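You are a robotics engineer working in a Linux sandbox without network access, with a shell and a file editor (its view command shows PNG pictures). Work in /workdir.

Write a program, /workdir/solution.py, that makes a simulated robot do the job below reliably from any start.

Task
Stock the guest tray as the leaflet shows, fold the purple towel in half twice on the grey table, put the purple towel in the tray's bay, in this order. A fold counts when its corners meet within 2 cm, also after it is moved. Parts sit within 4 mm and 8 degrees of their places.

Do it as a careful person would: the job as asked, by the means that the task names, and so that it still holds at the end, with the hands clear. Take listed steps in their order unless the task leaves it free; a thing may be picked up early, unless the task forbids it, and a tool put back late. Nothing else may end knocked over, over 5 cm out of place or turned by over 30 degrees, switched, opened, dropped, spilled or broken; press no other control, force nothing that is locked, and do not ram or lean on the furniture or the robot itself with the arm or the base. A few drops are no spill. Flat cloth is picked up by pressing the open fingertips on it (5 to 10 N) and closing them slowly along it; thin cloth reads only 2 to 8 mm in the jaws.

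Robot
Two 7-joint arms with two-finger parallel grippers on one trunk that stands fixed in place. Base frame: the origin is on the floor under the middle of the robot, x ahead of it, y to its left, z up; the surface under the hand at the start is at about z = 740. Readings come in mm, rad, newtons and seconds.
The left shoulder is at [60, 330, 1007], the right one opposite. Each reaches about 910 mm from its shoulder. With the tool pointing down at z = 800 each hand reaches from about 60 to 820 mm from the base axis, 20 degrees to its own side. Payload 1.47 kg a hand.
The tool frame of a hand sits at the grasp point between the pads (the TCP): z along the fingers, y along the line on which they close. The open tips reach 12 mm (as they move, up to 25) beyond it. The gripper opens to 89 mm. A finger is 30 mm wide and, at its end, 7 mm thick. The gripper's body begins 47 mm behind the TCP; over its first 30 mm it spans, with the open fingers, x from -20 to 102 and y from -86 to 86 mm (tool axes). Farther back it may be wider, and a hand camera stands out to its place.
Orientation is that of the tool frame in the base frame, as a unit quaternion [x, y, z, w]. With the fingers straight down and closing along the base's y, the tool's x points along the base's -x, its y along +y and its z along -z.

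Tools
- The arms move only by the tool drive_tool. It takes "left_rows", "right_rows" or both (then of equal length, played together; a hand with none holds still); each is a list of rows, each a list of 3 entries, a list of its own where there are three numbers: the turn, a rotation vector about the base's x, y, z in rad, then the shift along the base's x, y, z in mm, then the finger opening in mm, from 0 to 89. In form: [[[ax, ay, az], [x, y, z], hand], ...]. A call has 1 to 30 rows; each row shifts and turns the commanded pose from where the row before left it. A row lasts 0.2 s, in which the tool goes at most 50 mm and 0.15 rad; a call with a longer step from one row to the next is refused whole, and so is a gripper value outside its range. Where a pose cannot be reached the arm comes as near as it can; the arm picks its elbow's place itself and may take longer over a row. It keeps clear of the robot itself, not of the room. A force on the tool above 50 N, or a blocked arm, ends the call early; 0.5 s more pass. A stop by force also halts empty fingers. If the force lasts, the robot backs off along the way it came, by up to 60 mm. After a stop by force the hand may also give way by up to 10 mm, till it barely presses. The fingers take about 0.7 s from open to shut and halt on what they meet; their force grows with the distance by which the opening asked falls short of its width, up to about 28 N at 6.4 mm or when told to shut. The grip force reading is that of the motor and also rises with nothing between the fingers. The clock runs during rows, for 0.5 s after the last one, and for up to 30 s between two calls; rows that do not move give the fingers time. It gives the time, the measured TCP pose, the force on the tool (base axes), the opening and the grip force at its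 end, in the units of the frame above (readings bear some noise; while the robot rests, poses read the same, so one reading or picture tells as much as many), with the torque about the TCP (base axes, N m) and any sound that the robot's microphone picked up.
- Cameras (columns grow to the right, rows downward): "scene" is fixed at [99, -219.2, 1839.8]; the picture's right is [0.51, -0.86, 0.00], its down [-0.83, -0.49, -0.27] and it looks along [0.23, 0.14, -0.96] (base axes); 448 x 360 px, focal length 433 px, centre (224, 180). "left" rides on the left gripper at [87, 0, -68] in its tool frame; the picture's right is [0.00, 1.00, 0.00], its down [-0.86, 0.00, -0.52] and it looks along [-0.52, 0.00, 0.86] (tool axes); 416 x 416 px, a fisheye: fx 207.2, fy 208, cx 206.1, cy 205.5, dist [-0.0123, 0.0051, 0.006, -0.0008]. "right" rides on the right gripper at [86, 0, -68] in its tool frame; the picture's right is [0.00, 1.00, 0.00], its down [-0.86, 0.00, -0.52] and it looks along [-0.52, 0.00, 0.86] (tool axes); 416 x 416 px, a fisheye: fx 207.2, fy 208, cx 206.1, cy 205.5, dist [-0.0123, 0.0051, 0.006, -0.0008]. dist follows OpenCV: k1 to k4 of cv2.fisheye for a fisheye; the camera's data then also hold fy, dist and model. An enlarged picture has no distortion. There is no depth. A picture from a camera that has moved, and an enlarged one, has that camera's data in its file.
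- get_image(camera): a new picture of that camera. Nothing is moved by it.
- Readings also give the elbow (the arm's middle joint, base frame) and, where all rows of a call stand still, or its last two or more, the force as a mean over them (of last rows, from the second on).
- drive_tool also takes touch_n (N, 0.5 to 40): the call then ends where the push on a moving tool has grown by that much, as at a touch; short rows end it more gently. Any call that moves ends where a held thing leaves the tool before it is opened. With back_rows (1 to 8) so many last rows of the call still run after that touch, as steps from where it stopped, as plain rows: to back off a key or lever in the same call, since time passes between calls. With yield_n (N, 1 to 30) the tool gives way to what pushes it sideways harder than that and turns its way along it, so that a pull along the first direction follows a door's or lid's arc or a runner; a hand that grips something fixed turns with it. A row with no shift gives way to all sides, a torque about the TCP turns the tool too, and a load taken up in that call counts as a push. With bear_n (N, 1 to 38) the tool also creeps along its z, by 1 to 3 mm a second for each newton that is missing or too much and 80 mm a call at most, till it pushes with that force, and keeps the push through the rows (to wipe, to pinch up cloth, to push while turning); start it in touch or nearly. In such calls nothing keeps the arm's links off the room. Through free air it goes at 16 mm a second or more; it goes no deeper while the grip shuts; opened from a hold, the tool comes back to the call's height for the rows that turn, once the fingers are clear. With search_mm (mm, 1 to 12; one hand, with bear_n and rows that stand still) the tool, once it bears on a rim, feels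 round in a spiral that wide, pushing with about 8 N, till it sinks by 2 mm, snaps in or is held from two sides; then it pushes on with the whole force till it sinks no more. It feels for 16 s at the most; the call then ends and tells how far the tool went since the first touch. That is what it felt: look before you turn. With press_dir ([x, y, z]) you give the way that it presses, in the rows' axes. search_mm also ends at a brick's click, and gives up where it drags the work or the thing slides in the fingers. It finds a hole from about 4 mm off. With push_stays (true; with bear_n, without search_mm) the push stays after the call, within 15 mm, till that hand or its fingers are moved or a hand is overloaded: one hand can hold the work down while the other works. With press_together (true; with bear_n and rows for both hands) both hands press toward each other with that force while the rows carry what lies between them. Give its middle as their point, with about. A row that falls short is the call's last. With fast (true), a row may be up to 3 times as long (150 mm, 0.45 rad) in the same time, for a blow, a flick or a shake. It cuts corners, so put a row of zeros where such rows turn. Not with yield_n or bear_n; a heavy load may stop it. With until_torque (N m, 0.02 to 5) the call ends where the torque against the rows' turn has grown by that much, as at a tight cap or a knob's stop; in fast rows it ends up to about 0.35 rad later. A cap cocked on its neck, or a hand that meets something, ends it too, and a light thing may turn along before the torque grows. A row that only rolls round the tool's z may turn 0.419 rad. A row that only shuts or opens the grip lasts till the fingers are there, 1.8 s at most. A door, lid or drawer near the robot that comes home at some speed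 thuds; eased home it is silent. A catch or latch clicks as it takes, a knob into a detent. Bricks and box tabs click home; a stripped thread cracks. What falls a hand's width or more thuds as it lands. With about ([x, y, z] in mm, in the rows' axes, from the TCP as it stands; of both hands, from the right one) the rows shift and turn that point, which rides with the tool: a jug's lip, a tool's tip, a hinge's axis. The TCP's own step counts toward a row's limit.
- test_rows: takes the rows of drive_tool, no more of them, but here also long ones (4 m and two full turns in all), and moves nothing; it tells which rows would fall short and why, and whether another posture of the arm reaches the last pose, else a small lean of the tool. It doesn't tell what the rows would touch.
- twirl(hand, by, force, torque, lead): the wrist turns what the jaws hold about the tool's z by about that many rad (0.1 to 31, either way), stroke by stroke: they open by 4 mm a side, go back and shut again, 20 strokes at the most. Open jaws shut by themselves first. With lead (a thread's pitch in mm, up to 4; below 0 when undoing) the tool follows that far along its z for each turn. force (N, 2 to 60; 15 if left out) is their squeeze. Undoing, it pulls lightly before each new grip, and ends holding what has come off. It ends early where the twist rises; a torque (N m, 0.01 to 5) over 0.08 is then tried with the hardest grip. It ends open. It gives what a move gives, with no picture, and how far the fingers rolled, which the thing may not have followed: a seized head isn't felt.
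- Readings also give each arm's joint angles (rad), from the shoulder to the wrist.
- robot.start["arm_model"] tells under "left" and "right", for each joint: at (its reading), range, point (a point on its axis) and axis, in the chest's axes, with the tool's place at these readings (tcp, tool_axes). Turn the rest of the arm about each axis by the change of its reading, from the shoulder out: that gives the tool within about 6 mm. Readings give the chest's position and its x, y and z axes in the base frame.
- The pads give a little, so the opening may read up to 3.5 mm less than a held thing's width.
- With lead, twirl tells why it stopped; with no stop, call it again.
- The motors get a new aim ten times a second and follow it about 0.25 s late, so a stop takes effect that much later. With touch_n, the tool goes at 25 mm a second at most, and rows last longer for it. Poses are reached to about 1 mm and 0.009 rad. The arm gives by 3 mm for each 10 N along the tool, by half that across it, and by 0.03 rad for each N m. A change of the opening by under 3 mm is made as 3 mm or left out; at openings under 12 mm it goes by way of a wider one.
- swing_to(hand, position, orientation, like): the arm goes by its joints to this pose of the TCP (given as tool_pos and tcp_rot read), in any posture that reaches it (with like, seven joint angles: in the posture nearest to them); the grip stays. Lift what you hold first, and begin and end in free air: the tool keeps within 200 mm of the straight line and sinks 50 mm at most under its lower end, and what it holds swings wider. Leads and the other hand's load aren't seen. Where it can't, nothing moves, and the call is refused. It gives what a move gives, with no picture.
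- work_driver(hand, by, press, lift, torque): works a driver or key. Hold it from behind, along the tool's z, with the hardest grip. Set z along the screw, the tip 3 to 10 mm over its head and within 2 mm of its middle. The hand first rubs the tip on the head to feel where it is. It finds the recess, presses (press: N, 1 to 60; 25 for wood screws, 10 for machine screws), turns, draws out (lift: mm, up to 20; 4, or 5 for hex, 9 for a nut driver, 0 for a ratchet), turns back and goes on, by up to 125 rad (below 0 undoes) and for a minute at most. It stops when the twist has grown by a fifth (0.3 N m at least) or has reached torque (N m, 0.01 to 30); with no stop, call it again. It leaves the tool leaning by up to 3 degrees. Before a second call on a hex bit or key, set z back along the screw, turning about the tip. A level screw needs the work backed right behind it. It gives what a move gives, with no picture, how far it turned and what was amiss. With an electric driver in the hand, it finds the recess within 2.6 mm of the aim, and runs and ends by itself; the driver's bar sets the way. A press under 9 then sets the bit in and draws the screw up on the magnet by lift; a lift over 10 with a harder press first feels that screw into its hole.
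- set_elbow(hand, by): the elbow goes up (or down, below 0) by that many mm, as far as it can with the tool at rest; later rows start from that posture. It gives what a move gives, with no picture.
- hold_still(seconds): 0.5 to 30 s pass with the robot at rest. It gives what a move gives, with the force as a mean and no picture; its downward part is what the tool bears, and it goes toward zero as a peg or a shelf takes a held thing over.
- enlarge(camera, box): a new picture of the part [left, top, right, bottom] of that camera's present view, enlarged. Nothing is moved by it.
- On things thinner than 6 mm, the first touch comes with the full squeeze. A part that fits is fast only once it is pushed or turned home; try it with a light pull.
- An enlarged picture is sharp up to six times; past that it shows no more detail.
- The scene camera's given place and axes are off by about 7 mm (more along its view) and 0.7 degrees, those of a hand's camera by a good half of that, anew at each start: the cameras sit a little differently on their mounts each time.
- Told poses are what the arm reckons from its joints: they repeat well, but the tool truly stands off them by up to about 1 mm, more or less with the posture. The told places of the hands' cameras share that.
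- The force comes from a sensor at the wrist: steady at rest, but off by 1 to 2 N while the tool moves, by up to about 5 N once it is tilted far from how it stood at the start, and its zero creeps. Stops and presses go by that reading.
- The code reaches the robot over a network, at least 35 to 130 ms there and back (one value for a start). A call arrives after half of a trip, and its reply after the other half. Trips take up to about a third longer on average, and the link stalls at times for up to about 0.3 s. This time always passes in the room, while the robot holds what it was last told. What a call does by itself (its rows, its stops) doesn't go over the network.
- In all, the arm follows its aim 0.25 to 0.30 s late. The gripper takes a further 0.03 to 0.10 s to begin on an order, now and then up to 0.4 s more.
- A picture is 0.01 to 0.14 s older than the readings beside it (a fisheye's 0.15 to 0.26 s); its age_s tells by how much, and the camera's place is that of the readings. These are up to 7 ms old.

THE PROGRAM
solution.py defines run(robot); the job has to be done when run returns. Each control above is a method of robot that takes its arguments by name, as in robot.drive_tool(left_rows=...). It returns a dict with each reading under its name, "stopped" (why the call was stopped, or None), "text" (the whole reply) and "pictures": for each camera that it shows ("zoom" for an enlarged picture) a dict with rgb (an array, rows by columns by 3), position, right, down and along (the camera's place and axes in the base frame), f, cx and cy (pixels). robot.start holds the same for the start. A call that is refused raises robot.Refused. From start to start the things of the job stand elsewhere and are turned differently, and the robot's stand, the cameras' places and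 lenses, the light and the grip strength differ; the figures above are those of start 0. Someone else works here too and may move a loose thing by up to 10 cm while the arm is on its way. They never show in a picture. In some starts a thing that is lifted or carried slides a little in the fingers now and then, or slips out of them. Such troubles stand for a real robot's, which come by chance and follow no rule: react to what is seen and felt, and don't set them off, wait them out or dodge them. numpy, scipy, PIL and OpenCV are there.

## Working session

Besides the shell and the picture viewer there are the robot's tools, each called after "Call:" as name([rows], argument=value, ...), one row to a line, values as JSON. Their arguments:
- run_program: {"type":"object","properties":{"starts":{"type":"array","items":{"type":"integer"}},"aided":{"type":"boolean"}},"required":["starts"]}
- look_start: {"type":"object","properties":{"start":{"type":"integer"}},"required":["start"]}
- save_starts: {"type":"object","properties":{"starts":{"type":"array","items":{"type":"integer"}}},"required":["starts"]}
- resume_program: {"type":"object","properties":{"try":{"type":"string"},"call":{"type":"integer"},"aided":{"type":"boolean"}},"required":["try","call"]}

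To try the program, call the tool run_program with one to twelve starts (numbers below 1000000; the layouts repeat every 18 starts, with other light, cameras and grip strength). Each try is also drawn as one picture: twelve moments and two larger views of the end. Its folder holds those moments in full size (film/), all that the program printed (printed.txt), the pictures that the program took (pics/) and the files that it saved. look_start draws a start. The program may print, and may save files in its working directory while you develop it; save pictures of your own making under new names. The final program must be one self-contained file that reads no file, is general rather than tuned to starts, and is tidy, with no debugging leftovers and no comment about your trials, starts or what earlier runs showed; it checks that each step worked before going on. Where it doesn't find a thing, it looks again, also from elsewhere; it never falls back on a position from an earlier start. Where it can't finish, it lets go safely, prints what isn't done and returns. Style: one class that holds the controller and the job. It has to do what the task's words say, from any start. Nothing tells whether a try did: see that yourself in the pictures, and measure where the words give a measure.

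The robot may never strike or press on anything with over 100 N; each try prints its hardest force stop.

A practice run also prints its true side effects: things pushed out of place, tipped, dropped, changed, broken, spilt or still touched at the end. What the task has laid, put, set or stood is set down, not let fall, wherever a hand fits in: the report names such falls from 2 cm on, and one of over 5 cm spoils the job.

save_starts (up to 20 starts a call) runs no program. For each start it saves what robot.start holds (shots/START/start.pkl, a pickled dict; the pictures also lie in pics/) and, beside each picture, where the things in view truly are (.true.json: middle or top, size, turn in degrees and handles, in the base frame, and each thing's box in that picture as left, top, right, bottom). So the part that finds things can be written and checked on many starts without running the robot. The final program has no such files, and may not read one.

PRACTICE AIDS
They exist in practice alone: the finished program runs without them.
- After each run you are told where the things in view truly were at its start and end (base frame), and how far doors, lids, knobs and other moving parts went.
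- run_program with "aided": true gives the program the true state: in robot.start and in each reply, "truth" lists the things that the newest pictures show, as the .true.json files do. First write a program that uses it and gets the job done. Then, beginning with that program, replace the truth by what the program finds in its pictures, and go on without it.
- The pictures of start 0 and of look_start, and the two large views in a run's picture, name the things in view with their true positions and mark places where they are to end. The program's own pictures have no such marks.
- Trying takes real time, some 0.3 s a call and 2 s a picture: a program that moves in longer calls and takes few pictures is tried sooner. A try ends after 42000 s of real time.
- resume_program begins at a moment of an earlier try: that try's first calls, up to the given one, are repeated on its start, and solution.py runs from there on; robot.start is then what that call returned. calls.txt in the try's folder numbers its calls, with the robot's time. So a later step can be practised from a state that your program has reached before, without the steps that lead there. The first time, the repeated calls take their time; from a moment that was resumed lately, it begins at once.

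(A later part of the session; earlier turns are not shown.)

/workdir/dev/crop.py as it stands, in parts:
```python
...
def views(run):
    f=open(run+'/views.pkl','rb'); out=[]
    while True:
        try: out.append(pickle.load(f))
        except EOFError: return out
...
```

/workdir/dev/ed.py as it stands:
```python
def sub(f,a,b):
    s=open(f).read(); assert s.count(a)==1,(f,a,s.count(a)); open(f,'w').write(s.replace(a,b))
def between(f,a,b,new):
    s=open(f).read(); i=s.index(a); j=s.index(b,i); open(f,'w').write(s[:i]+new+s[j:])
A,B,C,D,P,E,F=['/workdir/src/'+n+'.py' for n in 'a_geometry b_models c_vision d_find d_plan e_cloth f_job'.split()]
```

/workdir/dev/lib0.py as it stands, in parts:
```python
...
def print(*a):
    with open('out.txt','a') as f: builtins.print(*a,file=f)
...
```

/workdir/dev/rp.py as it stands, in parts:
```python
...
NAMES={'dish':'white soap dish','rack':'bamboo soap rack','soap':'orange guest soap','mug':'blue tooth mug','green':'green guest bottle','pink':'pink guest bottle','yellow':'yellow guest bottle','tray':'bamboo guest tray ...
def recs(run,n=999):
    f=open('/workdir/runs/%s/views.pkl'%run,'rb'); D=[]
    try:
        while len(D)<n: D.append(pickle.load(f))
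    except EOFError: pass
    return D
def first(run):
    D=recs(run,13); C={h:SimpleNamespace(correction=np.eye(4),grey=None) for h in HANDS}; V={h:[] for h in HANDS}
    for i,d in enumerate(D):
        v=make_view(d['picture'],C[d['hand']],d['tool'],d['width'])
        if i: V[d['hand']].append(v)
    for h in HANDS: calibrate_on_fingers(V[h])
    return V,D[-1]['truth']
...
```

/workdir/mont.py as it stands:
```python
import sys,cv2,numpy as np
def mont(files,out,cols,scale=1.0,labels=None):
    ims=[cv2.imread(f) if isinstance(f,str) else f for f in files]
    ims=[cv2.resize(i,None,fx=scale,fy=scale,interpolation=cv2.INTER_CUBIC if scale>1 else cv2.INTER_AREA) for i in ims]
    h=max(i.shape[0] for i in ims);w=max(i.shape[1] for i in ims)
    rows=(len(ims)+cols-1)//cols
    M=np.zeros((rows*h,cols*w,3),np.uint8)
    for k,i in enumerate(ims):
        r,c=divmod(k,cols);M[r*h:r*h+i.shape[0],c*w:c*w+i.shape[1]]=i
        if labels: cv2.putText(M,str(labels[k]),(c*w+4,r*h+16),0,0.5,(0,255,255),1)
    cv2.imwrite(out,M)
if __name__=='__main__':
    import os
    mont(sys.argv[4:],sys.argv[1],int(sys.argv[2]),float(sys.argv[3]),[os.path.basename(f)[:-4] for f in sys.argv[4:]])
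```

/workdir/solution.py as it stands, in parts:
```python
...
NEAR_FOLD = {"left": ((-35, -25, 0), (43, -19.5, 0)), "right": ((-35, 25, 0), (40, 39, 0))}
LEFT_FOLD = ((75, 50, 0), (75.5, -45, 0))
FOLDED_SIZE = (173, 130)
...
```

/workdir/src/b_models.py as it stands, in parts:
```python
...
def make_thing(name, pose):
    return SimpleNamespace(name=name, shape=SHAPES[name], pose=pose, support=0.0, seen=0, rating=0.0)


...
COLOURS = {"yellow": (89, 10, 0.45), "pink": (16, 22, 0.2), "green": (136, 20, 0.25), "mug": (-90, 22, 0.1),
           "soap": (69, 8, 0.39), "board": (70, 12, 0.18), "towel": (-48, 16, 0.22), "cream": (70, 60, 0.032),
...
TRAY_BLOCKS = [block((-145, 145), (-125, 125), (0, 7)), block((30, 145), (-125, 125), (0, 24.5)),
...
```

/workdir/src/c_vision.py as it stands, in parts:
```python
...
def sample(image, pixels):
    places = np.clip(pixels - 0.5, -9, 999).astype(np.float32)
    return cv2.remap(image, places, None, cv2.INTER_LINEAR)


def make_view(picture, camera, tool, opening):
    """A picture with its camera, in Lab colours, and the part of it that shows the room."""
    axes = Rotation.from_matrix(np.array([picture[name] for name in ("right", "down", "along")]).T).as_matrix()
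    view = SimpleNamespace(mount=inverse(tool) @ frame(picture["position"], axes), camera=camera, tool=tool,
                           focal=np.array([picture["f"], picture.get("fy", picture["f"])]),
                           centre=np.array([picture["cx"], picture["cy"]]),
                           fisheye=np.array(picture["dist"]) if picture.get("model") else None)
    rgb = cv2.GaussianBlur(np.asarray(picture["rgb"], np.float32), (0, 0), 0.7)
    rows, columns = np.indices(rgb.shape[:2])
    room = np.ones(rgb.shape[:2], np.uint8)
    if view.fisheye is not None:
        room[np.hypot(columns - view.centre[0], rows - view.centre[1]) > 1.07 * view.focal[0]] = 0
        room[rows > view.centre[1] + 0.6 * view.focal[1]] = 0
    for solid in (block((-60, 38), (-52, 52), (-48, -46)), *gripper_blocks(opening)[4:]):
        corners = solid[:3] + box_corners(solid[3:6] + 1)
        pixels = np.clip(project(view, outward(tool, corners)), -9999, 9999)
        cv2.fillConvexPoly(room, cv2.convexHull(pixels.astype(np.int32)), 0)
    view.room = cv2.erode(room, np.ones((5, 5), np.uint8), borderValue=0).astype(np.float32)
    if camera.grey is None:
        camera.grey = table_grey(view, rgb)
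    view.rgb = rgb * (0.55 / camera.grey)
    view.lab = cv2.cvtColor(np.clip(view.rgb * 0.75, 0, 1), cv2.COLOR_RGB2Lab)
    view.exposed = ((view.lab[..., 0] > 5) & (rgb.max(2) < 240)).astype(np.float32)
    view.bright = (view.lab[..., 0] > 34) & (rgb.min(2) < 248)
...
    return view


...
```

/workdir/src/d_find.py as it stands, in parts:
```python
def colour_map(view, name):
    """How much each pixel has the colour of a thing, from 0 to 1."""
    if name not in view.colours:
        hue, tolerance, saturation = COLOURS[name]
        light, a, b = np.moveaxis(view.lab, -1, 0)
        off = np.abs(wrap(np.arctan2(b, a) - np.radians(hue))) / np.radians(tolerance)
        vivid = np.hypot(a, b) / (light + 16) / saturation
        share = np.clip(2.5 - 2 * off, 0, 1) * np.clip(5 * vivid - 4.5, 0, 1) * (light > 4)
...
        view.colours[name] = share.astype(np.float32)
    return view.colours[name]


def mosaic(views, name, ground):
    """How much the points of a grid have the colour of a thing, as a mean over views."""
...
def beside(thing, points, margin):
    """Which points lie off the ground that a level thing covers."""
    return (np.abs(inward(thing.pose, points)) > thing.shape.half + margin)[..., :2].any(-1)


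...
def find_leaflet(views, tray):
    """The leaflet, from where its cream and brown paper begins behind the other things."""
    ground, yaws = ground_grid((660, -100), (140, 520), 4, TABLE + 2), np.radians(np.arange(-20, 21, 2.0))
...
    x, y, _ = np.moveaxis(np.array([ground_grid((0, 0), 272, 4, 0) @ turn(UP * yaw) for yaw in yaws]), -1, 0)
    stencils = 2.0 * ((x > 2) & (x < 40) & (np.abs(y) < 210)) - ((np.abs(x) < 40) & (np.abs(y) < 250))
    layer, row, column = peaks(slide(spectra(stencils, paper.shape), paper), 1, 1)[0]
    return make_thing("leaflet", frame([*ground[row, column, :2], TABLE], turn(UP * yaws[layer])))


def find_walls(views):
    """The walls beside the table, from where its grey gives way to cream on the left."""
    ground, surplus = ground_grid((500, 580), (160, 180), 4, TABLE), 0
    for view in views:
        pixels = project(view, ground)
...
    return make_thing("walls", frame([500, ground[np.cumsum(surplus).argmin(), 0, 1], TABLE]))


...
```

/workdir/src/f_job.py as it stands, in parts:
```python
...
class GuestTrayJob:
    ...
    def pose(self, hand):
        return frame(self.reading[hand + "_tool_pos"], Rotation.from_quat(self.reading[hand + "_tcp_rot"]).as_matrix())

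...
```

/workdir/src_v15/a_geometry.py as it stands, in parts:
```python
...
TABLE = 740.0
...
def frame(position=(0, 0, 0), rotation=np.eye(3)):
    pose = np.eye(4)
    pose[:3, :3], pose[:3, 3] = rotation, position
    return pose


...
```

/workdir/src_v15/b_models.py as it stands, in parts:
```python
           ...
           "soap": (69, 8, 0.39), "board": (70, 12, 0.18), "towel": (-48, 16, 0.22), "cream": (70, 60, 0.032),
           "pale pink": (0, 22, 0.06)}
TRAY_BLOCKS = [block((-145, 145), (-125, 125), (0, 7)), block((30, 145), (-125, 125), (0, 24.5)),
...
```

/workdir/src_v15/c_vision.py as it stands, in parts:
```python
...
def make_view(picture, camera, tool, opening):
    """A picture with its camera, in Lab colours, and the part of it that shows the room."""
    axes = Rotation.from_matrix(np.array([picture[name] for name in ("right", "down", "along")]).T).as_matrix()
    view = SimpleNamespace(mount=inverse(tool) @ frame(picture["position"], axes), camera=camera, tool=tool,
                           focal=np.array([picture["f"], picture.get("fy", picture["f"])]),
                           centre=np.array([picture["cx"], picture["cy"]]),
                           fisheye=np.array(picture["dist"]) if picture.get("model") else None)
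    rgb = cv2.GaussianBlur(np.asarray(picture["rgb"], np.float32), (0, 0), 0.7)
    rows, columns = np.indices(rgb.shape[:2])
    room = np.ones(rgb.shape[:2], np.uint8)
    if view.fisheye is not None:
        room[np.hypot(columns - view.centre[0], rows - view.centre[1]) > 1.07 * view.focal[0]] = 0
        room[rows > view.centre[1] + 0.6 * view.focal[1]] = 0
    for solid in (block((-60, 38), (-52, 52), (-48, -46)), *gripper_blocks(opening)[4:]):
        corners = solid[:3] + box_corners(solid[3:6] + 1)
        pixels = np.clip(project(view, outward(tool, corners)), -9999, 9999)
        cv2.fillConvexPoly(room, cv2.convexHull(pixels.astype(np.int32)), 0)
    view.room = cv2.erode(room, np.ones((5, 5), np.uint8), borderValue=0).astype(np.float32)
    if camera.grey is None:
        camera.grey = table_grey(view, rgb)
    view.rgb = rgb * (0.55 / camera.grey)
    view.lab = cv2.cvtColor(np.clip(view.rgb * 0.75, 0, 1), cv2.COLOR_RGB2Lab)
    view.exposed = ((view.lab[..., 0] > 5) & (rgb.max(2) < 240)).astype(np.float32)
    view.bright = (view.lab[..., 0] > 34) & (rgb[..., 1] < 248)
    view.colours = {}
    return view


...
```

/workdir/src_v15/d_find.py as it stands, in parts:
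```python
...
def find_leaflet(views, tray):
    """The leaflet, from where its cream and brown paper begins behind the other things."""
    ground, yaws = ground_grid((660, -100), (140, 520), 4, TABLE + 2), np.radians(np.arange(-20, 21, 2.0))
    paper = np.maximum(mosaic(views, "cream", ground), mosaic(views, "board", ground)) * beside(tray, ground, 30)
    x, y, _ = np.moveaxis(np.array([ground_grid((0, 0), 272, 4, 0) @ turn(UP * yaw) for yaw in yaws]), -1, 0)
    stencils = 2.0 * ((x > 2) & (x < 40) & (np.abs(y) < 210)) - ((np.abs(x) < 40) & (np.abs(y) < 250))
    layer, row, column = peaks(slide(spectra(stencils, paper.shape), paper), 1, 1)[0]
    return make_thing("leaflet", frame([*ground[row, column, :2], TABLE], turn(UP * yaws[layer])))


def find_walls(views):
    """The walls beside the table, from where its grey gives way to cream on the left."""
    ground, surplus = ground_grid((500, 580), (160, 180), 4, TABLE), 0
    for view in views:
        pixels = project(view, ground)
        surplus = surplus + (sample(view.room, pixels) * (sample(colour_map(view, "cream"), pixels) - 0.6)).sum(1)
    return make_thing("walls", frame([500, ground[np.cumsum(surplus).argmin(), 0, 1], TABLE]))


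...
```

View /workdir/v/a.png

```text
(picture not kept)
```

```bash
cd /workdir; cat > /tmp/e.py <<'EOF'
exec(open('/workdir/dev/ed.py').read())
sub(D,'''        if name == "pink":
            share = np.maximum(share, colour_map(view, "pale pink") * view.bright)
''','''        if "washed " + name in COLOURS:
            share = np.maximum(share, colour_map(view, "washed " + name) * view.bright)
''')
sub(B,'''"pale pink": (0, 22, 0.06)}''','''"washed pink": (0, 22, 0.06), "washed yellow": (103, 13, 0.36)}''')
sub(C,'''(rgb[..., 1] < 248)
    view.colours = {}''','''(rgb.min(2) < 248)
    view.colours = {"glare": (rgb.max(2) > np.maximum(248, 1.08 * camera.grey.max())).astype(np.float32)}''')
sub(D,'''    paper = np.maximum(mosaic(views, "cream", ground), mosaic(views, "board", ground)) * beside(tray, ground, 30)
''','''    paper = np.minimum(sum(mosaic(views, name, ground) for name in ("cream", "board", "glare")), 1)
    paper *= beside(tray, ground, 30)
''')
sub(D,'''        surplus = surplus + (sample(view.room, pixels) * (sample(colour_map(view, "cream"), pixels) - 0.6)).sum(1)
''','''        surplus = surplus + sample(view.room * (colour_map(view, "cream") * view.exposed - 0.6), pixels).sum(1)
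''')
EOF
python3 /tmp/e.py
cat > dev/st.sh <<'EOF'
for L in "$@"; do (python3 dev/t58.py 0 $L > dev/o1.txt 2>&1 &  python3 dev/t58.py 1 $L > dev/o2.txt 2>&1; wait); echo L $L; cat dev/o1.txt dev/o2.txt | awk '{s=substr($1,6); for(i=2;i<=NF;i++){ if($i ~ /!!/) s=s" "$(i-1)" "$i; if($i=="wall"||$i=="leaf"||$i=="towel") s=s" "substr($i,1,1)$(i+1)}; printf "%s | ", s}'; echo; done
EOF
bash dev/st.sh 0 215 232 250; python3 dev/t58.py 0 0 068_start99
```

```text
L 0
72 w2 l0 t8.0 | 74 w3 l0 t2.0 | 76 w-1 l-1 t7.0 | 78 ye 0.69!!5 w-4 l-7 t5.0 | 80 w2 l12 t11.0 | 82 w3 l9 t7.0 | 84 w-1 l6 t6.0 | 86 w-1 l9 t6.0 | 88 w-1 l6 t9.0 | 73 w-4 l4 t4.0 | 75 w2 l6 t8.0 | 77 w2 l8 t12.0 | 79 w2 l-1 t7.0 | 81 w-1 l-3 t7.0 | 83 w-1 l10 t12.0 | 85 gr 0.55!!5 w6 l10 t8.0 | 87 di 0.51!!4 w2 l10 t7.0 | 251 w-1 l4 t4.0 | 
L 215
72 w2 l0 t8.0 | 74 w3 l4 t2.0 | 76 w-1 l-1 t7.0 | 78 ye 0.69!!5 w-4 l-7 t5.0 | 80 w2 l12 t10.0 | 82 w3 l9 t7.0 | 84 w-1 l6 t6.0 | 86 w-1 l9 t6.0 | 88 w-1 l6 t8.0 | 73 w-4 l-143 t5.0 | 75 w2 l6 t8.0 | 77 w2 l12 t12.0 | 79 w2 l-1 t7.0 | 81 w-1 l-3 t7.0 | 83 w-1 l10 t12.0 | 85 gr 0.55!!5 w6 l10 t8.0 | 87 di 0.51!!4 w2 l10 t7.0 | 251 w-1 l0 t4.0 | 
L 232
72 w2 l0 t8.0 | 74 w3 l0 t2.0 | 76 w-1 l-1 t7.0 | 78 ye 0.69!!5 w-4 l56 t5.0 | 80 w2 l16 t10.0 | 82 w3 l57 t7.0 | 84 w-1 l58 t6.0 | 86 w-1 l45 t6.0 | 88 w-1 l6 t8.0 | 73 w0 l52 t6.0 | 75 w2 l18 t8.0 | 77 w2 l12 t12.0 | 79 w2 l-1 t7.0 | 81 w-1 l56 t7.0 | 83 w3 l14 t12.0 | 85 gr 0.55!!5 w6 l14 t8.0 | 87 di 0.51!!4 w2 l58 t7.0 | 251 w-1 l4 t4.0 | 
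L 250
72 w2 l-15 t8.0 | 74 w3 l56 t3.0 | 76 w-1 l58 t7.0 | 78 pi 0.00!!363 so 0.24!!130 ra 0.16!!142 w-64 l-39 t5.0 | 80 w2 l56 t11.0 | 82 w-1 l53 t7.0 | 84 w-1 l54 t6.0 | 86 w-1 l53 t7.0 | 88 w-1 l50 t8.0 | 73 w-4 l52 t6.0 | 75 w2 l50 t8.0 | 77 w2 l8 t12.0 | 79 w2 l42 t8.0 | 81 w-165 l52 t7.0 | 83 w3 l50 t12.0 | 85 gr 0.54!!5 w6 l42 t8.0 | 87 di 0.51!!4 w2 l54 t7.0 | 251 w-1 l56 t3.0 | 
start99 tr 0.55 ye 0.63 pi 0.45 gr 0.74 mu 0.66 so 0.56 di 0.53 ra 0.55 bo 0.54 | wall -1 brink -4 leaf 0 towel 6.0 cam [1, 1] [1, 0, 2]
```

```bash
cd /workdir; cat > /tmp/e.py <<'EOF'
exec(open('/workdir/dev/ed.py').read())
sub(C,'''    view.colours = {"glare": (rgb.max(2) > np.maximum(248, 1.08 * camera.grey.max())).astype(np.float32)}''','''    view.colours = {}''')
sub(D,'''    paper = np.minimum(sum(mosaic(views, name, ground) for name in ("cream", "board", "glare")), 1)
    paper *= beside(tray, ground, 30)
''','''    paper = np.maximum(mosaic(views, "cream", ground), mosaic(views, "board", ground)) * beside(tray, ground, 30)
''')
EOF
python3 /tmp/e.py
cat > dev/t62.py <<'EOF'
exec(open('/workdir/dev/rp.py').read())
WALL={6:468,1:516,0:614,5:614,7:614,8:614,3:662,13:662,15:662}
seen=set(); out=''
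for f in sorted(glob.glob('runs/0[56]?_start*/views.pkl'))[::-1]:
    run=f.split('/')[1]; n=int(run.split('start')[1])
    if n in seen: continue
    try:
        D=recs(run,13)
        if len(D)<13 or 'guest tray leaflet' not in D[-1]['truth']: continue
        V,T=first(run)
    except Exception as e: continue
    seen.add(n)
    tray=make_thing('tray',frame([*T[NAMES['tray']]['centre'][:2],TABLE]))
    out+='%d w%d l%d | '%(n,find_walls(V['left']).pose[1,3]-WALL.get(n%18,565),find_leaflet(V['left']+V['right'],tray).pose[0,3]-T['guest tray leaflet']['centre'][0]+96.5)
print(out)
EOF
python3 dev/t62.py
```

```text
99 w-1 l0 | 96 w0 l-3 | 94 w-1 l2 | 93 w2 l6 | 90 w2 l-3 | 88 w-1 l6 | 87 w2 l10 | 86 w-1 l5 | 85 w6 l10 | 84 w-1 l6 | 251 w-1 l4 | 100 w3 l5 | 83 w-1 l10 | 82 w3 l9 | 81 w-1 l-3 | 80 w2 l12 | 79 w2 l-5 | 78 w-4 l-11 | 77 w2 l12 | 76 w-1 l2 | 75 w2 l6 | 74 w3 l0 | 73 w-4 l0 | 72 w2 l0 | 69 w2 l6 | 67 w2 l10 | 65 w-1 l6 | 62 w-2 l12 | 61 w6 l-1 | 60 w-4 l-3 | 58 w-5 l2 | 56 w3 l-3 | 52 w-1 l2 | 46 w3 l5 | 45 w3 l0 | 233 w3 l4 | 59 w-2 l12 | 55 w0 l4 | 54 w6 l-3 | 41 w6 l8 | 8 w2 l12 | 14 w-1 l5 | 35 w3 l4 | 3 w2 l6 | 2 w3 l0 | 17 w-1 l4 | 13 w-2 l10 | 12 w-1 l2 | 11 w3 l10 | 10 w3 l9 | 1 w0 l4 | 0 w-2 l-3 | 9 w-1 l-3 | 6 w0 l-3 | 
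```

```bash
cd /workdir; cat > /tmp/e.py <<'EOF'
exec(open('/workdir/dev/ed.py').read())
sub(E,"(75.5, -45, 0)","(76.5, -44.5, 0)")
EOF
python3 /tmp/e.py; python3 -c "import mk; mk.mk()"; python3 -m py_compile solution.py; awk 'length>120' src/*.py; diff -r src src_v15 | grep -c .
```

```text
1935 solution.py
[]
46
```

Call:
run_program(starts=[88,99,307,304,109,110,111,112,113,114,116,119], aided=true)

```text
start 88: the program ran to its end; ended at 592 s after 361 calls; force stops 0; side effects: none; picture: runs/070_start88/film.png
truly, at the start (base frame, mm): bamboo guest tray middle [412.0, -402.0, 752.0], turned 116.0 degrees; white soap dish middle [299.0, 392.0, 758.0], turned -138.0 degrees; bamboo soap rack middle [440.0, 284.0, 753.0], turned -28.0 degrees; orange guest soap middle [304.0, 282.0, 762.0], turned -100.0 degrees; blue tooth mug middle [427.0, 402.0, 790.0], turned -121.0 degrees; green guest bottle middle [289.0, 112.0, 790.0], turned -73.0 degrees; pink guest bottle middle [342.0, 199.0, 790.0], turned 121.0 degrees; yellow guest bottle middle [395.0, 113.0, 790.0], turned -45.0 degrees; purple towel middle [443.0, -35.0, 743.0], its own corners [[274.0, 96.0, 743.0], [265.0, -152.0, 743.0], [607.0, -162.0, 743.0], [617.0, 79.0, 758.0]], 100% lying open; grey table top [645.0, -70.0, 740.0], turned -90.0 degrees; tray's bay top [436.0, -451.0, 747.0], turned 116.0 degrees; guest tray leaflet middle [710.0, -120.0, 873.0], turned -90.0 degrees; toiletries board middle [372.0, 258.0, 744.0], turned -90.0 degrees
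truly, at the end (base frame, mm): bamboo guest tray middle [412.0, -402.0, 752.0], turned 116.0 degrees; white soap dish middle [450.0, -286.0, 768.0], turned 116.0 degrees; bamboo soap rack middle [450.0, -286.0, 767.0], turned -64.0 degrees; orange guest soap middle [451.0, -287.0, 785.0], turned 116.0 degrees; blue tooth mug middle [379.0, -320.0, 788.0], turned 159.0 degrees; green guest bottle middle [334.0, -382.0, 788.0], turned -144.0 degrees; pink guest bottle middle [282.0, -368.0, 788.0], turned 52.0 degrees; yellow guest bottle middle [302.0, -318.0, 788.0], turned -88.0 degrees; purple towel middle [444.0, -445.0, 761.0], its own corners [[535.0, -458.0, 750.0], [534.0, -461.0, 775.0], [538.0, -476.0, 756.0], [541.0, -469.0, 753.0]], 28% lying open; grey table top [645.0, -70.0, 740.0], turned -90.0 degrees; tray's bay top [436.0, -451.0, 747.0], turned 116.0 degrees; toiletries board middle [372.0, 258.0, 744.0], turned -90.0 degrees

start 99: the program ran to its end; ended at 663 s after 420 calls; force stops 0; side effects: none; picture: runs/070_start99/film.png
truly, at the start (base frame, mm): bamboo guest tray middle [474.0, -427.0, 752.0], turned -167.0 degrees; white soap dish middle [362.0, 419.0, 756.0], turned -152.0 degrees; bamboo soap rack middle [448.0, 295.0, 753.0], turned -90.0 degrees; orange guest soap middle [324.0, 279.0, 762.0], turned -144.0 degrees; blue tooth mug middle [445.0, 200.0, 790.0], turned -90.0 degrees; green guest bottle middle [412.0, 34.0, 758.0], turned -178.0 degrees; pink guest bottle middle [526.0, 362.0, 754.0], turned -90.0 degrees; yellow guest bottle middle [460.0, 116.0, 795.0], turned 76.0 degrees; purple towel middle [474.0, 0.0, 744.0], its own corners [[321.0, 145.0, 753.0], [286.0, -99.0, 743.0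], [625.0, -142.0, 743.0], [659.0, 97.0, 744.0]], 100% lying open; grey table top [695.0, -70.0, 740.0], turned -90.0 degrees; tray's bay top [527.0, -415.0, 747.0], turned -167.0 degrees; toiletries board middle [400.0, 260.0, 744.0], turned -90.0 degrees
truly, at the end (base frame, mm): bamboo guest tray middle [474.0, -427.0, 752.0], turned -167.0 degrees; white soap dish middle [370.0, -364.0, 768.0], turned -167.0 degrees; bamboo soap rack middle [367.0, -365.0, 767.0], turned -168.0 degrees; orange guest soap middle [371.0, -364.0, 785.0], turned -167.0 degrees; blue tooth mug middle [388.0, -442.0, 788.0], turned -162.0 degrees; green guest bottle middle [439.0, -500.0, 788.0], turned 103.0 degrees; pink guest bottle middle [413.0, -548.0, 788.0], turned -7.0 degrees; yellow guest bottle middle [368.0, -517.0, 788.0], turned 3.0 degrees; purple towel middle [527.0, -407.0, 761.0], its own corners [[562.0, -321.0, 750.0], [562.0, -324.0, 774.0], [576.0, -326.0, 759.0], [574.0, -320.0, 753.0]], 27% lying open; grey table top [695.0, -70.0, 740.0], turned -90.0 degrees; tray's bay top [527.0, -415.0, 747.0], turned -167.0 degrees; toiletries board middle [400.0, 260.0, 744.0], turned -90.0 degrees

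start 307: the program ran to its end; ended at 603 s after 376 calls; force stops 0; side effects: none; picture: runs/070_start307/film.png
truly, at the start (base frame, mm): bamboo guest tray middle [473.0, -526.0, 752.0], turned 17.0 degrees; white soap dish middle [353.0, 349.0, 758.0], turned 50.0 degrees; bamboo soap rack middle [444.0, 246.0, 753.0], turned -93.0 degrees; orange guest soap middle [375.0, 219.0, 762.0], turned -3.0 degrees; blue tooth mug middle [401.0, 136.0, 790.0], turned -139.0 degrees; green guest bottle middle [319.0, 114.0, 790.0], turned 174.0 degrees; pink guest bottle middle [359.0, 67.0, 790.0], turned 172.0 degrees; yellow guest bottle middle [480.0, 401.0, 754.0], turned -3.0 degrees; purple towel middle [492.0, -101.0, 743.0], its own corners [[322.0, 28.0, 743.0], [315.0, -219.0, 743.0], [658.0, -226.0, 743.0], [666.0, 15.0, 756.0]], 100% lying open; grey table top [695.0, -120.0, 740.0], turned -90.0 degrees; tray's bay top [421.0, -542.0, 747.0], turned 17.0 degrees; toiletries board middle [395.0, 214.0, 744.0], turned -93.0 degrees; guest tray leaflet middle [760.0, -170.0, 873.0], turned -90.0 degrees
truly, at the end (base frame, mm): bamboo guest tray middle [473.0, -526.0, 752.0], turned 17.0 degrees; white soap dish middle [582.0, -582.0, 768.0], turned 17.0 degrees; bamboo soap rack middle [582.0, -582.0, 767.0], turned -163.0 degrees; orange guest soap middle [582.0, -582.0, 785.0], turned -163.0 degrees; blue tooth mug middle [559.0, -505.0, 788.0], turned 145.0 degrees; green guest bottle middle [504.0, -452.0, 788.0], turned 92.0 degrees; pink guest bottle middle [527.0, -403.0, 788.0], turned 87.0 degrees; yellow guest bottle middle [572.0, -430.0, 788.0], turned -161.0 degrees; purple towel middle [416.0, -537.0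, 762.0], its own corners [[452.0, -455.0, 750.0], [453.0, -453.0, 774.0], [465.0, -454.0, 758.0], [462.0, -452.0, 753.0]], 27% lying open; grey table top [695.0, -120.0, 740.0], turned -90.0 degrees; tray's bay top [421.0, -542.0, 747.0], turned 17.0 degrees; toiletries board middle [395.0, 214.0, 744.0], turned -93.0 degrees

start 304: the program ran to its end; ended at 559 s after 346 calls; force stops 0; side effects: none; picture: runs/070_start304/film.png
truly, at the start (base frame, mm): bamboo guest tray middle [412.0, -402.0, 752.0], turned 116.0 degrees; white soap dish middle [299.0, 392.0, 758.0], turned -138.0 degrees; bamboo soap rack middle [440.0, 284.0, 753.0], turned -28.0 degrees; orange guest soap middle [304.0, 282.0, 762.0], turned -100.0 degrees; blue tooth mug middle [427.0, 402.0, 790.0], turned -121.0 degrees; green guest bottle middle [289.0, 112.0, 790.0], turned -73.0 degrees; pink guest bottle middle [342.0, 199.0, 790.0], turned 121.0 degrees; yellow guest bottle middle [395.0, 113.0, 790.0], turned -45.0 degrees; purple towel middle [443.0, -35.0, 743.0], its own corners [[274.0, 96.0, 743.0], [265.0, -152.0, 743.0], [607.0, -162.0, 743.0], [617.0, 79.0, 758.0]], 100% lying open; grey table top [645.0, -70.0, 740.0], turned -90.0 degrees; tray's bay top [436.0, -451.0, 747.0], turned 116.0 degrees; guest tray leaflet middle [710.0, -120.0, 873.0], turned -90.0 degrees; toiletries board middle [372.0, 258.0, 744.0], turned -90.0 degrees
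truly, at the end (base frame, mm): bamboo guest tray middle [412.0, -402.0, 752.0], turned 116.0 degrees; white soap dish middle [450.0, -286.0, 768.0], turned 116.0 degrees; bamboo soap rack middle [449.0, -285.0, 767.0], turned -64.0 degrees; orange guest soap middle [450.0, -286.0, 785.0], turned 116.0 degrees; blue tooth mug middle [379.0, -321.0, 788.0], turned 158.0 degrees; green guest bottle middle [334.0, -382.0, 788.0], turned -150.0 degrees; pink guest bottle middle [282.0, -368.0, 788.0], turned 47.0 degrees; yellow guest bottle middle [302.0, -318.0, 788.0], turned -98.0 degrees; purple towel middle [437.0, -453.0, 760.0], its own corners [[526.0, -463.0, 750.0], [529.0, -458.0, 776.0], [534.0, -472.0, 758.0], [534.0, -471.0, 752.0]], 28% lying open; grey table top [645.0, -70.0, 740.0], turned -90.0 degrees; tray's bay top [436.0, -451.0, 747.0], turned 116.0 degrees; toiletries board middle [372.0, 258.0, 744.0], turned -90.0 degrees

start 109: the program ran to its end; ended at 600 s after 360 calls; force stops 0; side effects: none; picture: runs/070_start109/film.png
truly, at the start (base frame, mm): bamboo guest tray middle [473.0, -526.0, 752.0], turned 17.0 degrees; white soap dish middle [354.0, 349.0, 758.0], turned 50.0 degrees; bamboo soap rack middle [444.0, 246.0, 753.0], turned -93.0 degrees; orange guest soap middle [375.0, 219.0, 762.0], turned -3.0 degrees; blue tooth mug middle [401.0, 135.0, 790.0], turned -139.0 degrees; green guest bottle middle [319.0, 114.0, 790.0], turned 174.0 degrees; pink guest bottle middle [359.0, 66.0, 790.0], turned 172.0 degrees; yellow guest bottle middle [480.0, 401.0, 754.0], turned -3.0 degrees; purple towel middle [492.0, -101.0, 743.0], its own corners [[322.0, 28.0, 743.0], [315.0, -220.0, 743.0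], [658.0, -226.0, 743.0], [666.0, 15.0, 756.0]], 100% lying open; grey table top [695.0, -120.0, 740.0], turned -90.0 degrees; tray's bay top [421.0, -542.0, 747.0], turned 17.0 degrees; toiletries board middle [395.0, 214.0, 744.0], turned -93.0 degrees; guest tray leaflet middle [760.0, -170.0, 873.0], turned -90.0 degrees
truly, at the end (base frame, mm): bamboo guest tray middle [473.0, -526.0, 752.0], turned 17.0 degrees; white soap dish middle [583.0, -582.0, 768.0], turned 17.0 degrees; bamboo soap rack middle [582.0, -582.0, 767.0], turned -162.0 degrees; orange guest soap middle [582.0, -581.0, 785.0], turned -163.0 degrees; blue tooth mug middle [558.0, -504.0, 788.0], turned 148.0 degrees; green guest bottle middle [505.0, -451.0, 788.0], turned 98.0 degrees; pink guest bottle middle [526.0, -404.0, 788.0], turned 86.0 degrees; yellow guest bottle middle [572.0, -430.0, 788.0], turned -166.0 degrees; purple towel middle [424.0, -540.0, 762.0], its own corners [[446.0, -456.0, 750.0], [456.0, -458.0, 774.0], [463.0, -455.0, 757.0], [456.0, -450.0, 752.0]], 26% lying open; grey table top [695.0, -120.0, 740.0], turned -90.0 degrees; tray's bay top [421.0, -542.0, 747.0], turned 17.0 degrees; toiletries board middle [395.0, 213.0, 744.0], turned -93.0 degrees

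start 110: the program ran to its end; ended at 521 s after 320 calls; force stops 0; side effects: none; picture: runs/070_start110/film.png
truly, at the start (base frame, mm): bamboo guest tray middle [413.0, -373.0, 752.0], turned 180.0 degrees; white soap dish middle [303.0, 369.0, 758.0], turned 134.0 degrees; bamboo soap rack middle [401.0, 270.0, 753.0], turned -91.0 degrees; orange guest soap middle [308.0, 262.0, 762.0], turned -1.0 degrees; blue tooth mug middle [412.0, 176.0, 790.0], turned -144.0 degrees; green guest bottle middle [282.0, 205.0, 790.0], turned -107.0 degrees; pink guest bottle middle [285.0, 107.0, 790.0], turned 176.0 degrees; yellow guest bottle middle [333.0, 108.0, 790.0], turned 13.0 degrees; purple towel middle [410.0, -89.0, 743.0], its own corners [[235.0, 36.0, 743.0], [236.0, -212.0, 743.0], [579.0, -210.0, 743.0], [584.0, 31.0, 744.0]], 100% lying open; grey table top [645.0, -70.0, 740.0], turned -90.0 degrees; tray's bay top [468.0, -374.0, 747.0], turned 180.0 degrees; toiletries board middle [353.0, 236.0, 744.0], turned -91.0 degrees; guest tray leaflet middle [712.0, -99.0, 873.0], turned -90.0 degrees
truly, at the end (base frame, mm): bamboo guest tray middle [413.0, -373.0, 752.0], turned 180.0 degrees; white soap dish middle [328.0, -288.0, 768.0], turned -1.0 degrees; bamboo soap rack middle [327.0, -288.0, 767.0], turned 179.0 degrees; orange guest soap middle [327.0, -287.0, 785.0], turned 0.0 degrees; blue tooth mug middle [327.0, -367.0, 788.0], turned 151.0 degrees; green guest bottle middle [361.0, -436.0, 788.0], turned 168.0 degrees; pink guest bottle middle [325.0, -475.0, 788.0], turned 80.0 degrees; yellow guest bottle middle [290.0, -435.0, 788.0], turned -75.0 degrees; purple towel middle [460.0, -367.0,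 762.0], its own corners [[520.0, -299.0, 750.0], [519.0, -297.0, 773.0], [531.0, -302.0, 759.0], [529.0, -299.0, 754.0]], 27% lying open; grey table top [645.0, -70.0, 740.0], turned -90.0 degrees; tray's bay top [468.0, -374.0, 747.0], turned 180.0 degrees; toiletries board middle [353.0, 236.0, 744.0], turned -91.0 degrees

start 111: the program ran to its end; ended at 681 s after 455 calls; force stops 0; side effects: none; picture: runs/070_start111/film.png
truly, at the start (base frame, mm): bamboo guest tray middle [410.0, -400.0, 752.0], turned 61.0 degrees; white soap dish middle [412.0, 488.0, 758.0], turned 86.0 degrees; bamboo soap rack middle [403.0, 376.0, 753.0], turned -84.0 degrees; orange guest soap middle [320.0, 336.0, 762.0], turned 154.0 degrees; blue tooth mug middle [410.0, 281.0, 790.0], turned -84.0 degrees; green guest bottle middle [295.0, 434.0, 790.0], turned 158.0 degrees; pink guest bottle middle [343.0, 239.0, 790.0], turned 56.0 degrees; yellow guest bottle middle [440.0, 211.0, 790.0], turned -11.0 degrees; purple towel middle [443.0, 58.0, 744.0], its own corners [[267.0, 177.0, 751.0], [273.0, -70.0, 743.0], [614.0, -57.0, 752.0], [612.0, 184.0, 750.0]], 100% lying open; grey table top [645.0, 30.0, 740.0], turned -90.0 degrees; tray's bay top [383.0, -447.0, 747.0], turned 61.0 degrees; toiletries board middle [359.0, 336.0, 744.0], turned -84.0 degrees; guest tray leaflet middle [710.0, -20.0, 873.0], turned -90.0 degrees
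truly, at the end (base frame, mm): bamboo guest tray middle [410.0, -400.0, 752.0], turned 61.0 degrees; white soap dish middle [527.0, -364.0, 768.0], turned 61.0 degrees; bamboo soap rack middle [528.0, -364.0, 767.0], turned -120.0 degrees; orange guest soap middle [527.0, -362.0, 785.0], turned 61.0 degrees; blue tooth mug middle [457.0, -326.0, 788.0], turned -80.0 degrees; green guest bottle middle [381.0, -325.0, 788.0], turned 40.0 degrees; pink guest bottle middle [364.0, -274.0, 788.0], turned -3.0 degrees; yellow guest bottle middle [416.0, -263.0, 788.0], turned -55.0 degrees; purple towel middle [378.0, -445.0, 761.0], its own corners [[335.0, -366.0, 750.0], [341.0, -361.0, 772.0], [349.0, -354.0, 756.0], [340.0, -354.0, 752.0]], 27% lying open; grey table top [645.0, 30.0, 740.0], turned -90.0 degrees; tray's bay top [383.0, -447.0, 747.0], turned 61.0 degrees; toiletries board middle [359.0, 336.0, 744.0], turned -84.0 degrees

start 112: the program ran to its end; ended at 696 s after 435 calls; force stops 0; side effects: none; picture: runs/070_start112/film.png
truly, at the start (base frame, mm): bamboo guest tray middle [454.0, -364.0, 752.0], turned -94.0 degrees; white soap dish middle [285.0, 385.0, 758.0], turned 141.0 degrees; bamboo soap rack middle [441.0, 402.0, 753.0], turned 159.0 degrees; orange guest soap middle [314.0, 290.0, 762.0], turned 82.0 degrees; blue tooth mug middle [434.0, 211.0, 790.0], turned -103.0 degrees; green guest bottle middle [271.0, 225.0, 790.0], turned 128.0 degrees; pink guest bottle middle [351.0, 210.0, 763.0], turned -14.0 degrees; yellow guest bottle middle [439.0, 99.0, 786.0], turned 3.0 degrees; purple towel middle [409.0, 6.0, 744.0], its own corners [[270.0, 164.0, 753.0], [216.0, -76.0, 743.0], [547.0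, -149.0, 743.0], [596.0, 85.0, 744.0]], 99% lying open; grey table top [645.0, -70.0, 740.0], turned -90.0 degrees; tray's bay top [458.0, -309.0, 747.0], turned -94.0 degrees; guest tray leaflet middle [710.0, -120.0, 873.0], turned -90.0 degrees; toiletries board middle [353.0, 278.0, 744.0], turned -91.0 degrees
truly, at the end (base frame, mm): bamboo guest tray middle [454.0, -364.0, 752.0], turned -94.0 degrees; white soap dish middle [360.0, -445.0, 768.0], turned -94.0 degrees; bamboo soap rack middle [362.0, -443.0, 767.0], turned 87.0 degrees; orange guest soap middle [363.0, -446.0, 785.0], turned -95.0 degrees; blue tooth mug middle [443.0, -450.0, 788.0], turned 179.0 degrees; green guest bottle middle [512.0, -420.0, 788.0], turned 32.0 degrees; pink guest bottle middle [549.0, -458.0, 788.0], turned -96.0 degrees; yellow guest bottle middle [506.0, -491.0, 788.0], turned -64.0 degrees; purple towel middle [457.0, -311.0, 762.0], its own corners [[390.0, -257.0, 750.0], [386.0, -251.0, 774.0], [386.0, -245.0, 757.0], [392.0, -245.0, 753.0]], 26% lying open; grey table top [645.0, -70.0, 740.0], turned -90.0 degrees; tray's bay top [458.0, -309.0, 747.0], turned -94.0 degrees; toiletries board middle [353.0, 278.0, 744.0], turned -91.0 degrees

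start 113: the program ran to its end; ended at 575 s after 354 calls; force stops 0; side effects: none; picture: runs/070_start113/film.png
truly, at the start (base frame, mm): bamboo guest tray middle [490.0, -386.0, 752.0], turned -174.0 degrees; white soap dish middle [343.0, 423.0, 758.0], turned -40.0 degrees; bamboo soap rack middle [352.0, 227.0, 753.0], turned 136.0 degrees; orange guest soap middle [305.0, 338.0, 760.0], turned -6.0 degrees; blue tooth mug middle [482.0, 390.0, 790.0], turned 20.0 degrees; green guest bottle middle [389.0, 330.0, 790.0], turned 67.0 degrees; pink guest bottle middle [470.0, 508.0, 754.0], turned 180.0 degrees; yellow guest bottle middle [367.0, 98.0, 758.0], turned -179.0 degrees; purple towel middle [500.0, -7.0, 744.0], its own corners [[326.0, 116.0, 743.0], [327.0, -131.0, 743.0], [666.0, -126.0, 756.0], [667.0, 115.0, 759.0]], 100% lying open; grey table top [695.0, -20.0, 740.0], turned -90.0 degrees; tray's bay top [544.0, -380.0, 747.0], turned -174.0 degrees; toiletries board middle [400.0, 310.0, 744.0], turned -90.0 degrees; guest tray leaflet middle [760.0, -70.0, 873.0], turned -90.0 degrees
truly, at the end (base frame, mm): bamboo guest tray middle [490.0, -386.0, 752.0], turned -174.0 degrees; white soap dish middle [395.0, -309.0, 768.0], turned -175.0 degrees; bamboo soap rack middle [395.0, -311.0, 767.0], turned 5.0 degrees; orange guest soap middle [396.0, -310.0, 785.0], turned 5.0 degrees; blue tooth mug middle [403.0, -390.0, 788.0], turned -78.0 degrees; green guest bottle middle [445.0, -452.0, 788.0], turned -89.0 degrees; pink guest bottle middle [413.0, -496.0, 788.0], turned -128.0 degrees; yellow guest bottle middle [374.0, -460.0, 788.0], turned 44.0 degrees; purple towel middle [550.0, -380.0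, 760.0], its own corners [[593.0, -301.0, 750.0], [583.0, -295.0, 775.0], [600.0, -296.0, 760.0], [600.0, -293.0, 754.0]], 28% lying open; grey table top [695.0, -20.0, 740.0], turned -90.0 degrees; tray's bay top [544.0, -381.0, 747.0], turned -174.0 degrees; toiletries board middle [400.0, 310.0, 744.0], turned -90.0 degrees

start 114: the program ran to its end; ended at 556 s after 340 calls; force stops 0; side effects: none; picture: runs/070_start114/film.png
truly, at the start (base frame, mm): bamboo guest tray middle [457.0, -470.0, 752.0], turned -85.0 degrees; white soap dish middle [419.0, 293.0, 758.0], turned -161.0 degrees; bamboo soap rack middle [309.0, 304.0, 750.0], turned -78.0 degrees; orange guest soap middle [355.0, 185.0, 762.0], turned 0.0 degrees; blue tooth mug middle [463.0, 112.0, 790.0], turned -104.0 degrees; green guest bottle middle [346.0, 83.0, 790.0], turned -167.0 degrees; pink guest bottle middle [371.0, 11.0, 790.0], turned -77.0 degrees; yellow guest bottle middle [430.0, -54.0, 758.0], turned 0.0 degrees; purple towel middle [466.0, -153.0, 743.0], its own corners [[302.0, -15.0, 743.0], [283.0, -262.0, 743.0], [625.0, -286.0, 743.0], [649.0, -46.0, 744.0]], 100% lying open; grey table top [695.0, -170.0, 740.0], turned -90.0 degrees; tray's bay top [453.0, -415.0, 747.0], turned -85.0 degrees; toiletries board middle [400.0, 160.0, 744.0], turned -90.0 degrees; guest tray leaflet middle [760.0, -220.0, 873.0], turned -90.0 degrees
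truly, at the end (base frame, mm): bamboo guest tray middle [457.0, -470.0, 752.0], turned -85.0 degrees; white soap dish middle [379.0, -564.0, 768.0], turned 95.0 degrees; bamboo soap rack middle [380.0, -562.0, 767.0], turned 95.0 degrees; orange guest soap middle [380.0, -565.0, 785.0], turned -85.0 degrees; blue tooth mug middle [460.0, -557.0, 788.0], turned 175.0 degrees; green guest bottle middle [523.0, -517.0, 788.0], turned 118.0 degrees; pink guest bottle middle [565.0, -549.0, 788.0], turned -149.0 degrees; yellow guest bottle middle [528.0, -587.0, 788.0], turned -76.0 degrees; purple towel middle [455.0, -418.0, 762.0], its own corners [[531.0, -468.0, 750.0], [539.0, -457.0, 773.0], [529.0, -475.0, 760.0], [533.0, -475.0, 754.0]], 27% lying open; grey table top [695.0, -170.0, 740.0], turned -90.0 degrees; tray's bay top [453.0, -415.0, 747.0], turned -85.0 degrees; toiletries board middle [400.0, 160.0, 744.0], turned -90.0 degrees

start 116: the program ran to its end; ended at 601 s after 406 calls; force stops 0; side effects: none; picture: runs/070_start116/film.png
truly, at the start (base frame, mm): bamboo guest tray middle [472.0, -346.0, 752.0], turned 112.0 degrees; white soap dish middle [387.0, 452.0, 758.0], turned -107.0 degrees; bamboo soap rack middle [448.0, 345.0, 753.0], turned -90.0 degrees; orange guest soap middle [307.0, 332.0, 760.0], turned -1.0 degrees; blue tooth mug middle [445.0, 250.0, 790.0], turned -90.0 degrees; green guest bottle middle [531.0, 173.0, 754.0], turned 92.0 degrees; pink guest bottle middle [362.0, 268.0, 790.0], turned -133.0 degrees; yellow guest bottle middle [440.0, 180.0, 790.0], turned 0.0 degrees; purple towel middle [499.0, -6.0, 744.0], its own corners [[326.0, 119.0, 743.0], [325.0, -129.0, 743.0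], [665.0, -127.0, 754.0], [668.0, 114.0, 760.0]], 100% lying open; grey table top [695.0, -20.0, 740.0], turned -90.0 degrees; tray's bay top [492.0, -397.0, 747.0], turned 112.0 degrees; toiletries board middle [400.0, 310.0, 744.0], turned -90.0 degrees
truly, at the end (base frame, mm): bamboo guest tray middle [472.0, -346.0, 752.0], turned 112.0 degrees; white soap dish middle [518.0, -234.0, 768.0], turned 112.0 degrees; bamboo soap rack middle [519.0, -233.0, 767.0], turned 112.0 degrees; orange guest soap middle [519.0, -235.0, 785.0], turned -69.0 degrees; blue tooth mug middle [444.0, -262.0, 788.0], turned -90.0 degrees; green guest bottle middle [394.0, -323.0, 788.0], turned -18.0 degrees; pink guest bottle middle [344.0, -304.0, 788.0], turned 163.0 degrees; yellow guest bottle middle [368.0, -255.0, 788.0], turned -47.0 degrees; purple towel middle [498.0, -390.0, 762.0], its own corners [[585.0, -415.0, 750.0], [586.0, -417.0, 773.0], [585.0, -432.0, 756.0], [587.0, -429.0, 751.0]], 27% lying open; grey table top [695.0, -20.0, 740.0], turned -90.0 degrees; tray's bay top [492.0, -397.0, 747.0], turned 112.0 degrees; toiletries board middle [400.0, 310.0, 744.0], turned -90.0 degrees

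start 119: the program ran to its end; ended at 648 s after 430 calls; force stops 0; side effects: none; picture: runs/070_start119/film.png
truly, at the start (base frame, mm): bamboo guest tray middle [435.0, -424.0, 752.0], turned 92.0 degrees; white soap dish middle [287.0, 382.0, 758.0], turned -88.0 degrees; bamboo soap rack middle [407.0, 295.0, 753.0], turned -86.0 degrees; orange guest soap middle [314.0, 279.0, 762.0], turned 4.0 degrees; blue tooth mug middle [410.0, 200.0, 790.0], turned -86.0 degrees; green guest bottle middle [235.0, 162.0, 754.0], turned -81.0 degrees; pink guest bottle middle [345.0, 157.0, 790.0], turned 177.0 degrees; yellow guest bottle middle [435.0, 383.0, 790.0], turned -37.0 degrees; purple towel middle [452.0, -45.0, 744.0], its own corners [[276.0, 75.0, 743.0], [282.0, -172.0, 743.0], [618.0, -161.0, 760.0], [618.0, 80.0, 760.0]], 100% lying open; grey table top [645.0, -70.0, 740.0], turned -90.0 degrees; tray's bay top [437.0, -478.0, 747.0], turned 92.0 degrees; toiletries board middle [361.0, 257.0, 744.0], turned -86.0 degrees; guest tray leaflet middle [710.0, -120.0, 873.0], turned -90.0 degrees
truly, at the end (base frame, mm): bamboo guest tray middle [435.0, -424.0, 752.0], turned 92.0 degrees; white soap dish middle [517.0, -334.0, 768.0], turned 92.0 degrees; bamboo soap rack middle [517.0, -333.0, 767.0], turned -88.0 degrees; orange guest soap middle [519.0, -333.0, 785.0], turned -88.0 degrees; blue tooth mug middle [438.0, -336.0, 788.0], turned -140.0 degrees; green guest bottle middle [373.0, -375.0, 788.0], turned -83.0 degrees; pink guest bottle middle [331.0, -339.0, 788.0], turned 123.0 degrees; yellow guest bottle middle [368.0, -303.0, 788.0], turned -117.0 degrees; purple towel middle [433.0, -479.0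, 761.0], its own corners [[360.0, -430.0, 750.0], [357.0, -426.0, 775.0], [359.0, -416.0, 756.0], [358.0, -417.0, 750.0]], 27% lying open; grey table top [645.0, -70.0, 740.0], turned -90.0 degrees; tray's bay top [437.0, -478.0, 747.0], turned 92.0 degrees; toiletries board middle [361.0, 257.0, 744.0], turned -86.0 degrees
```

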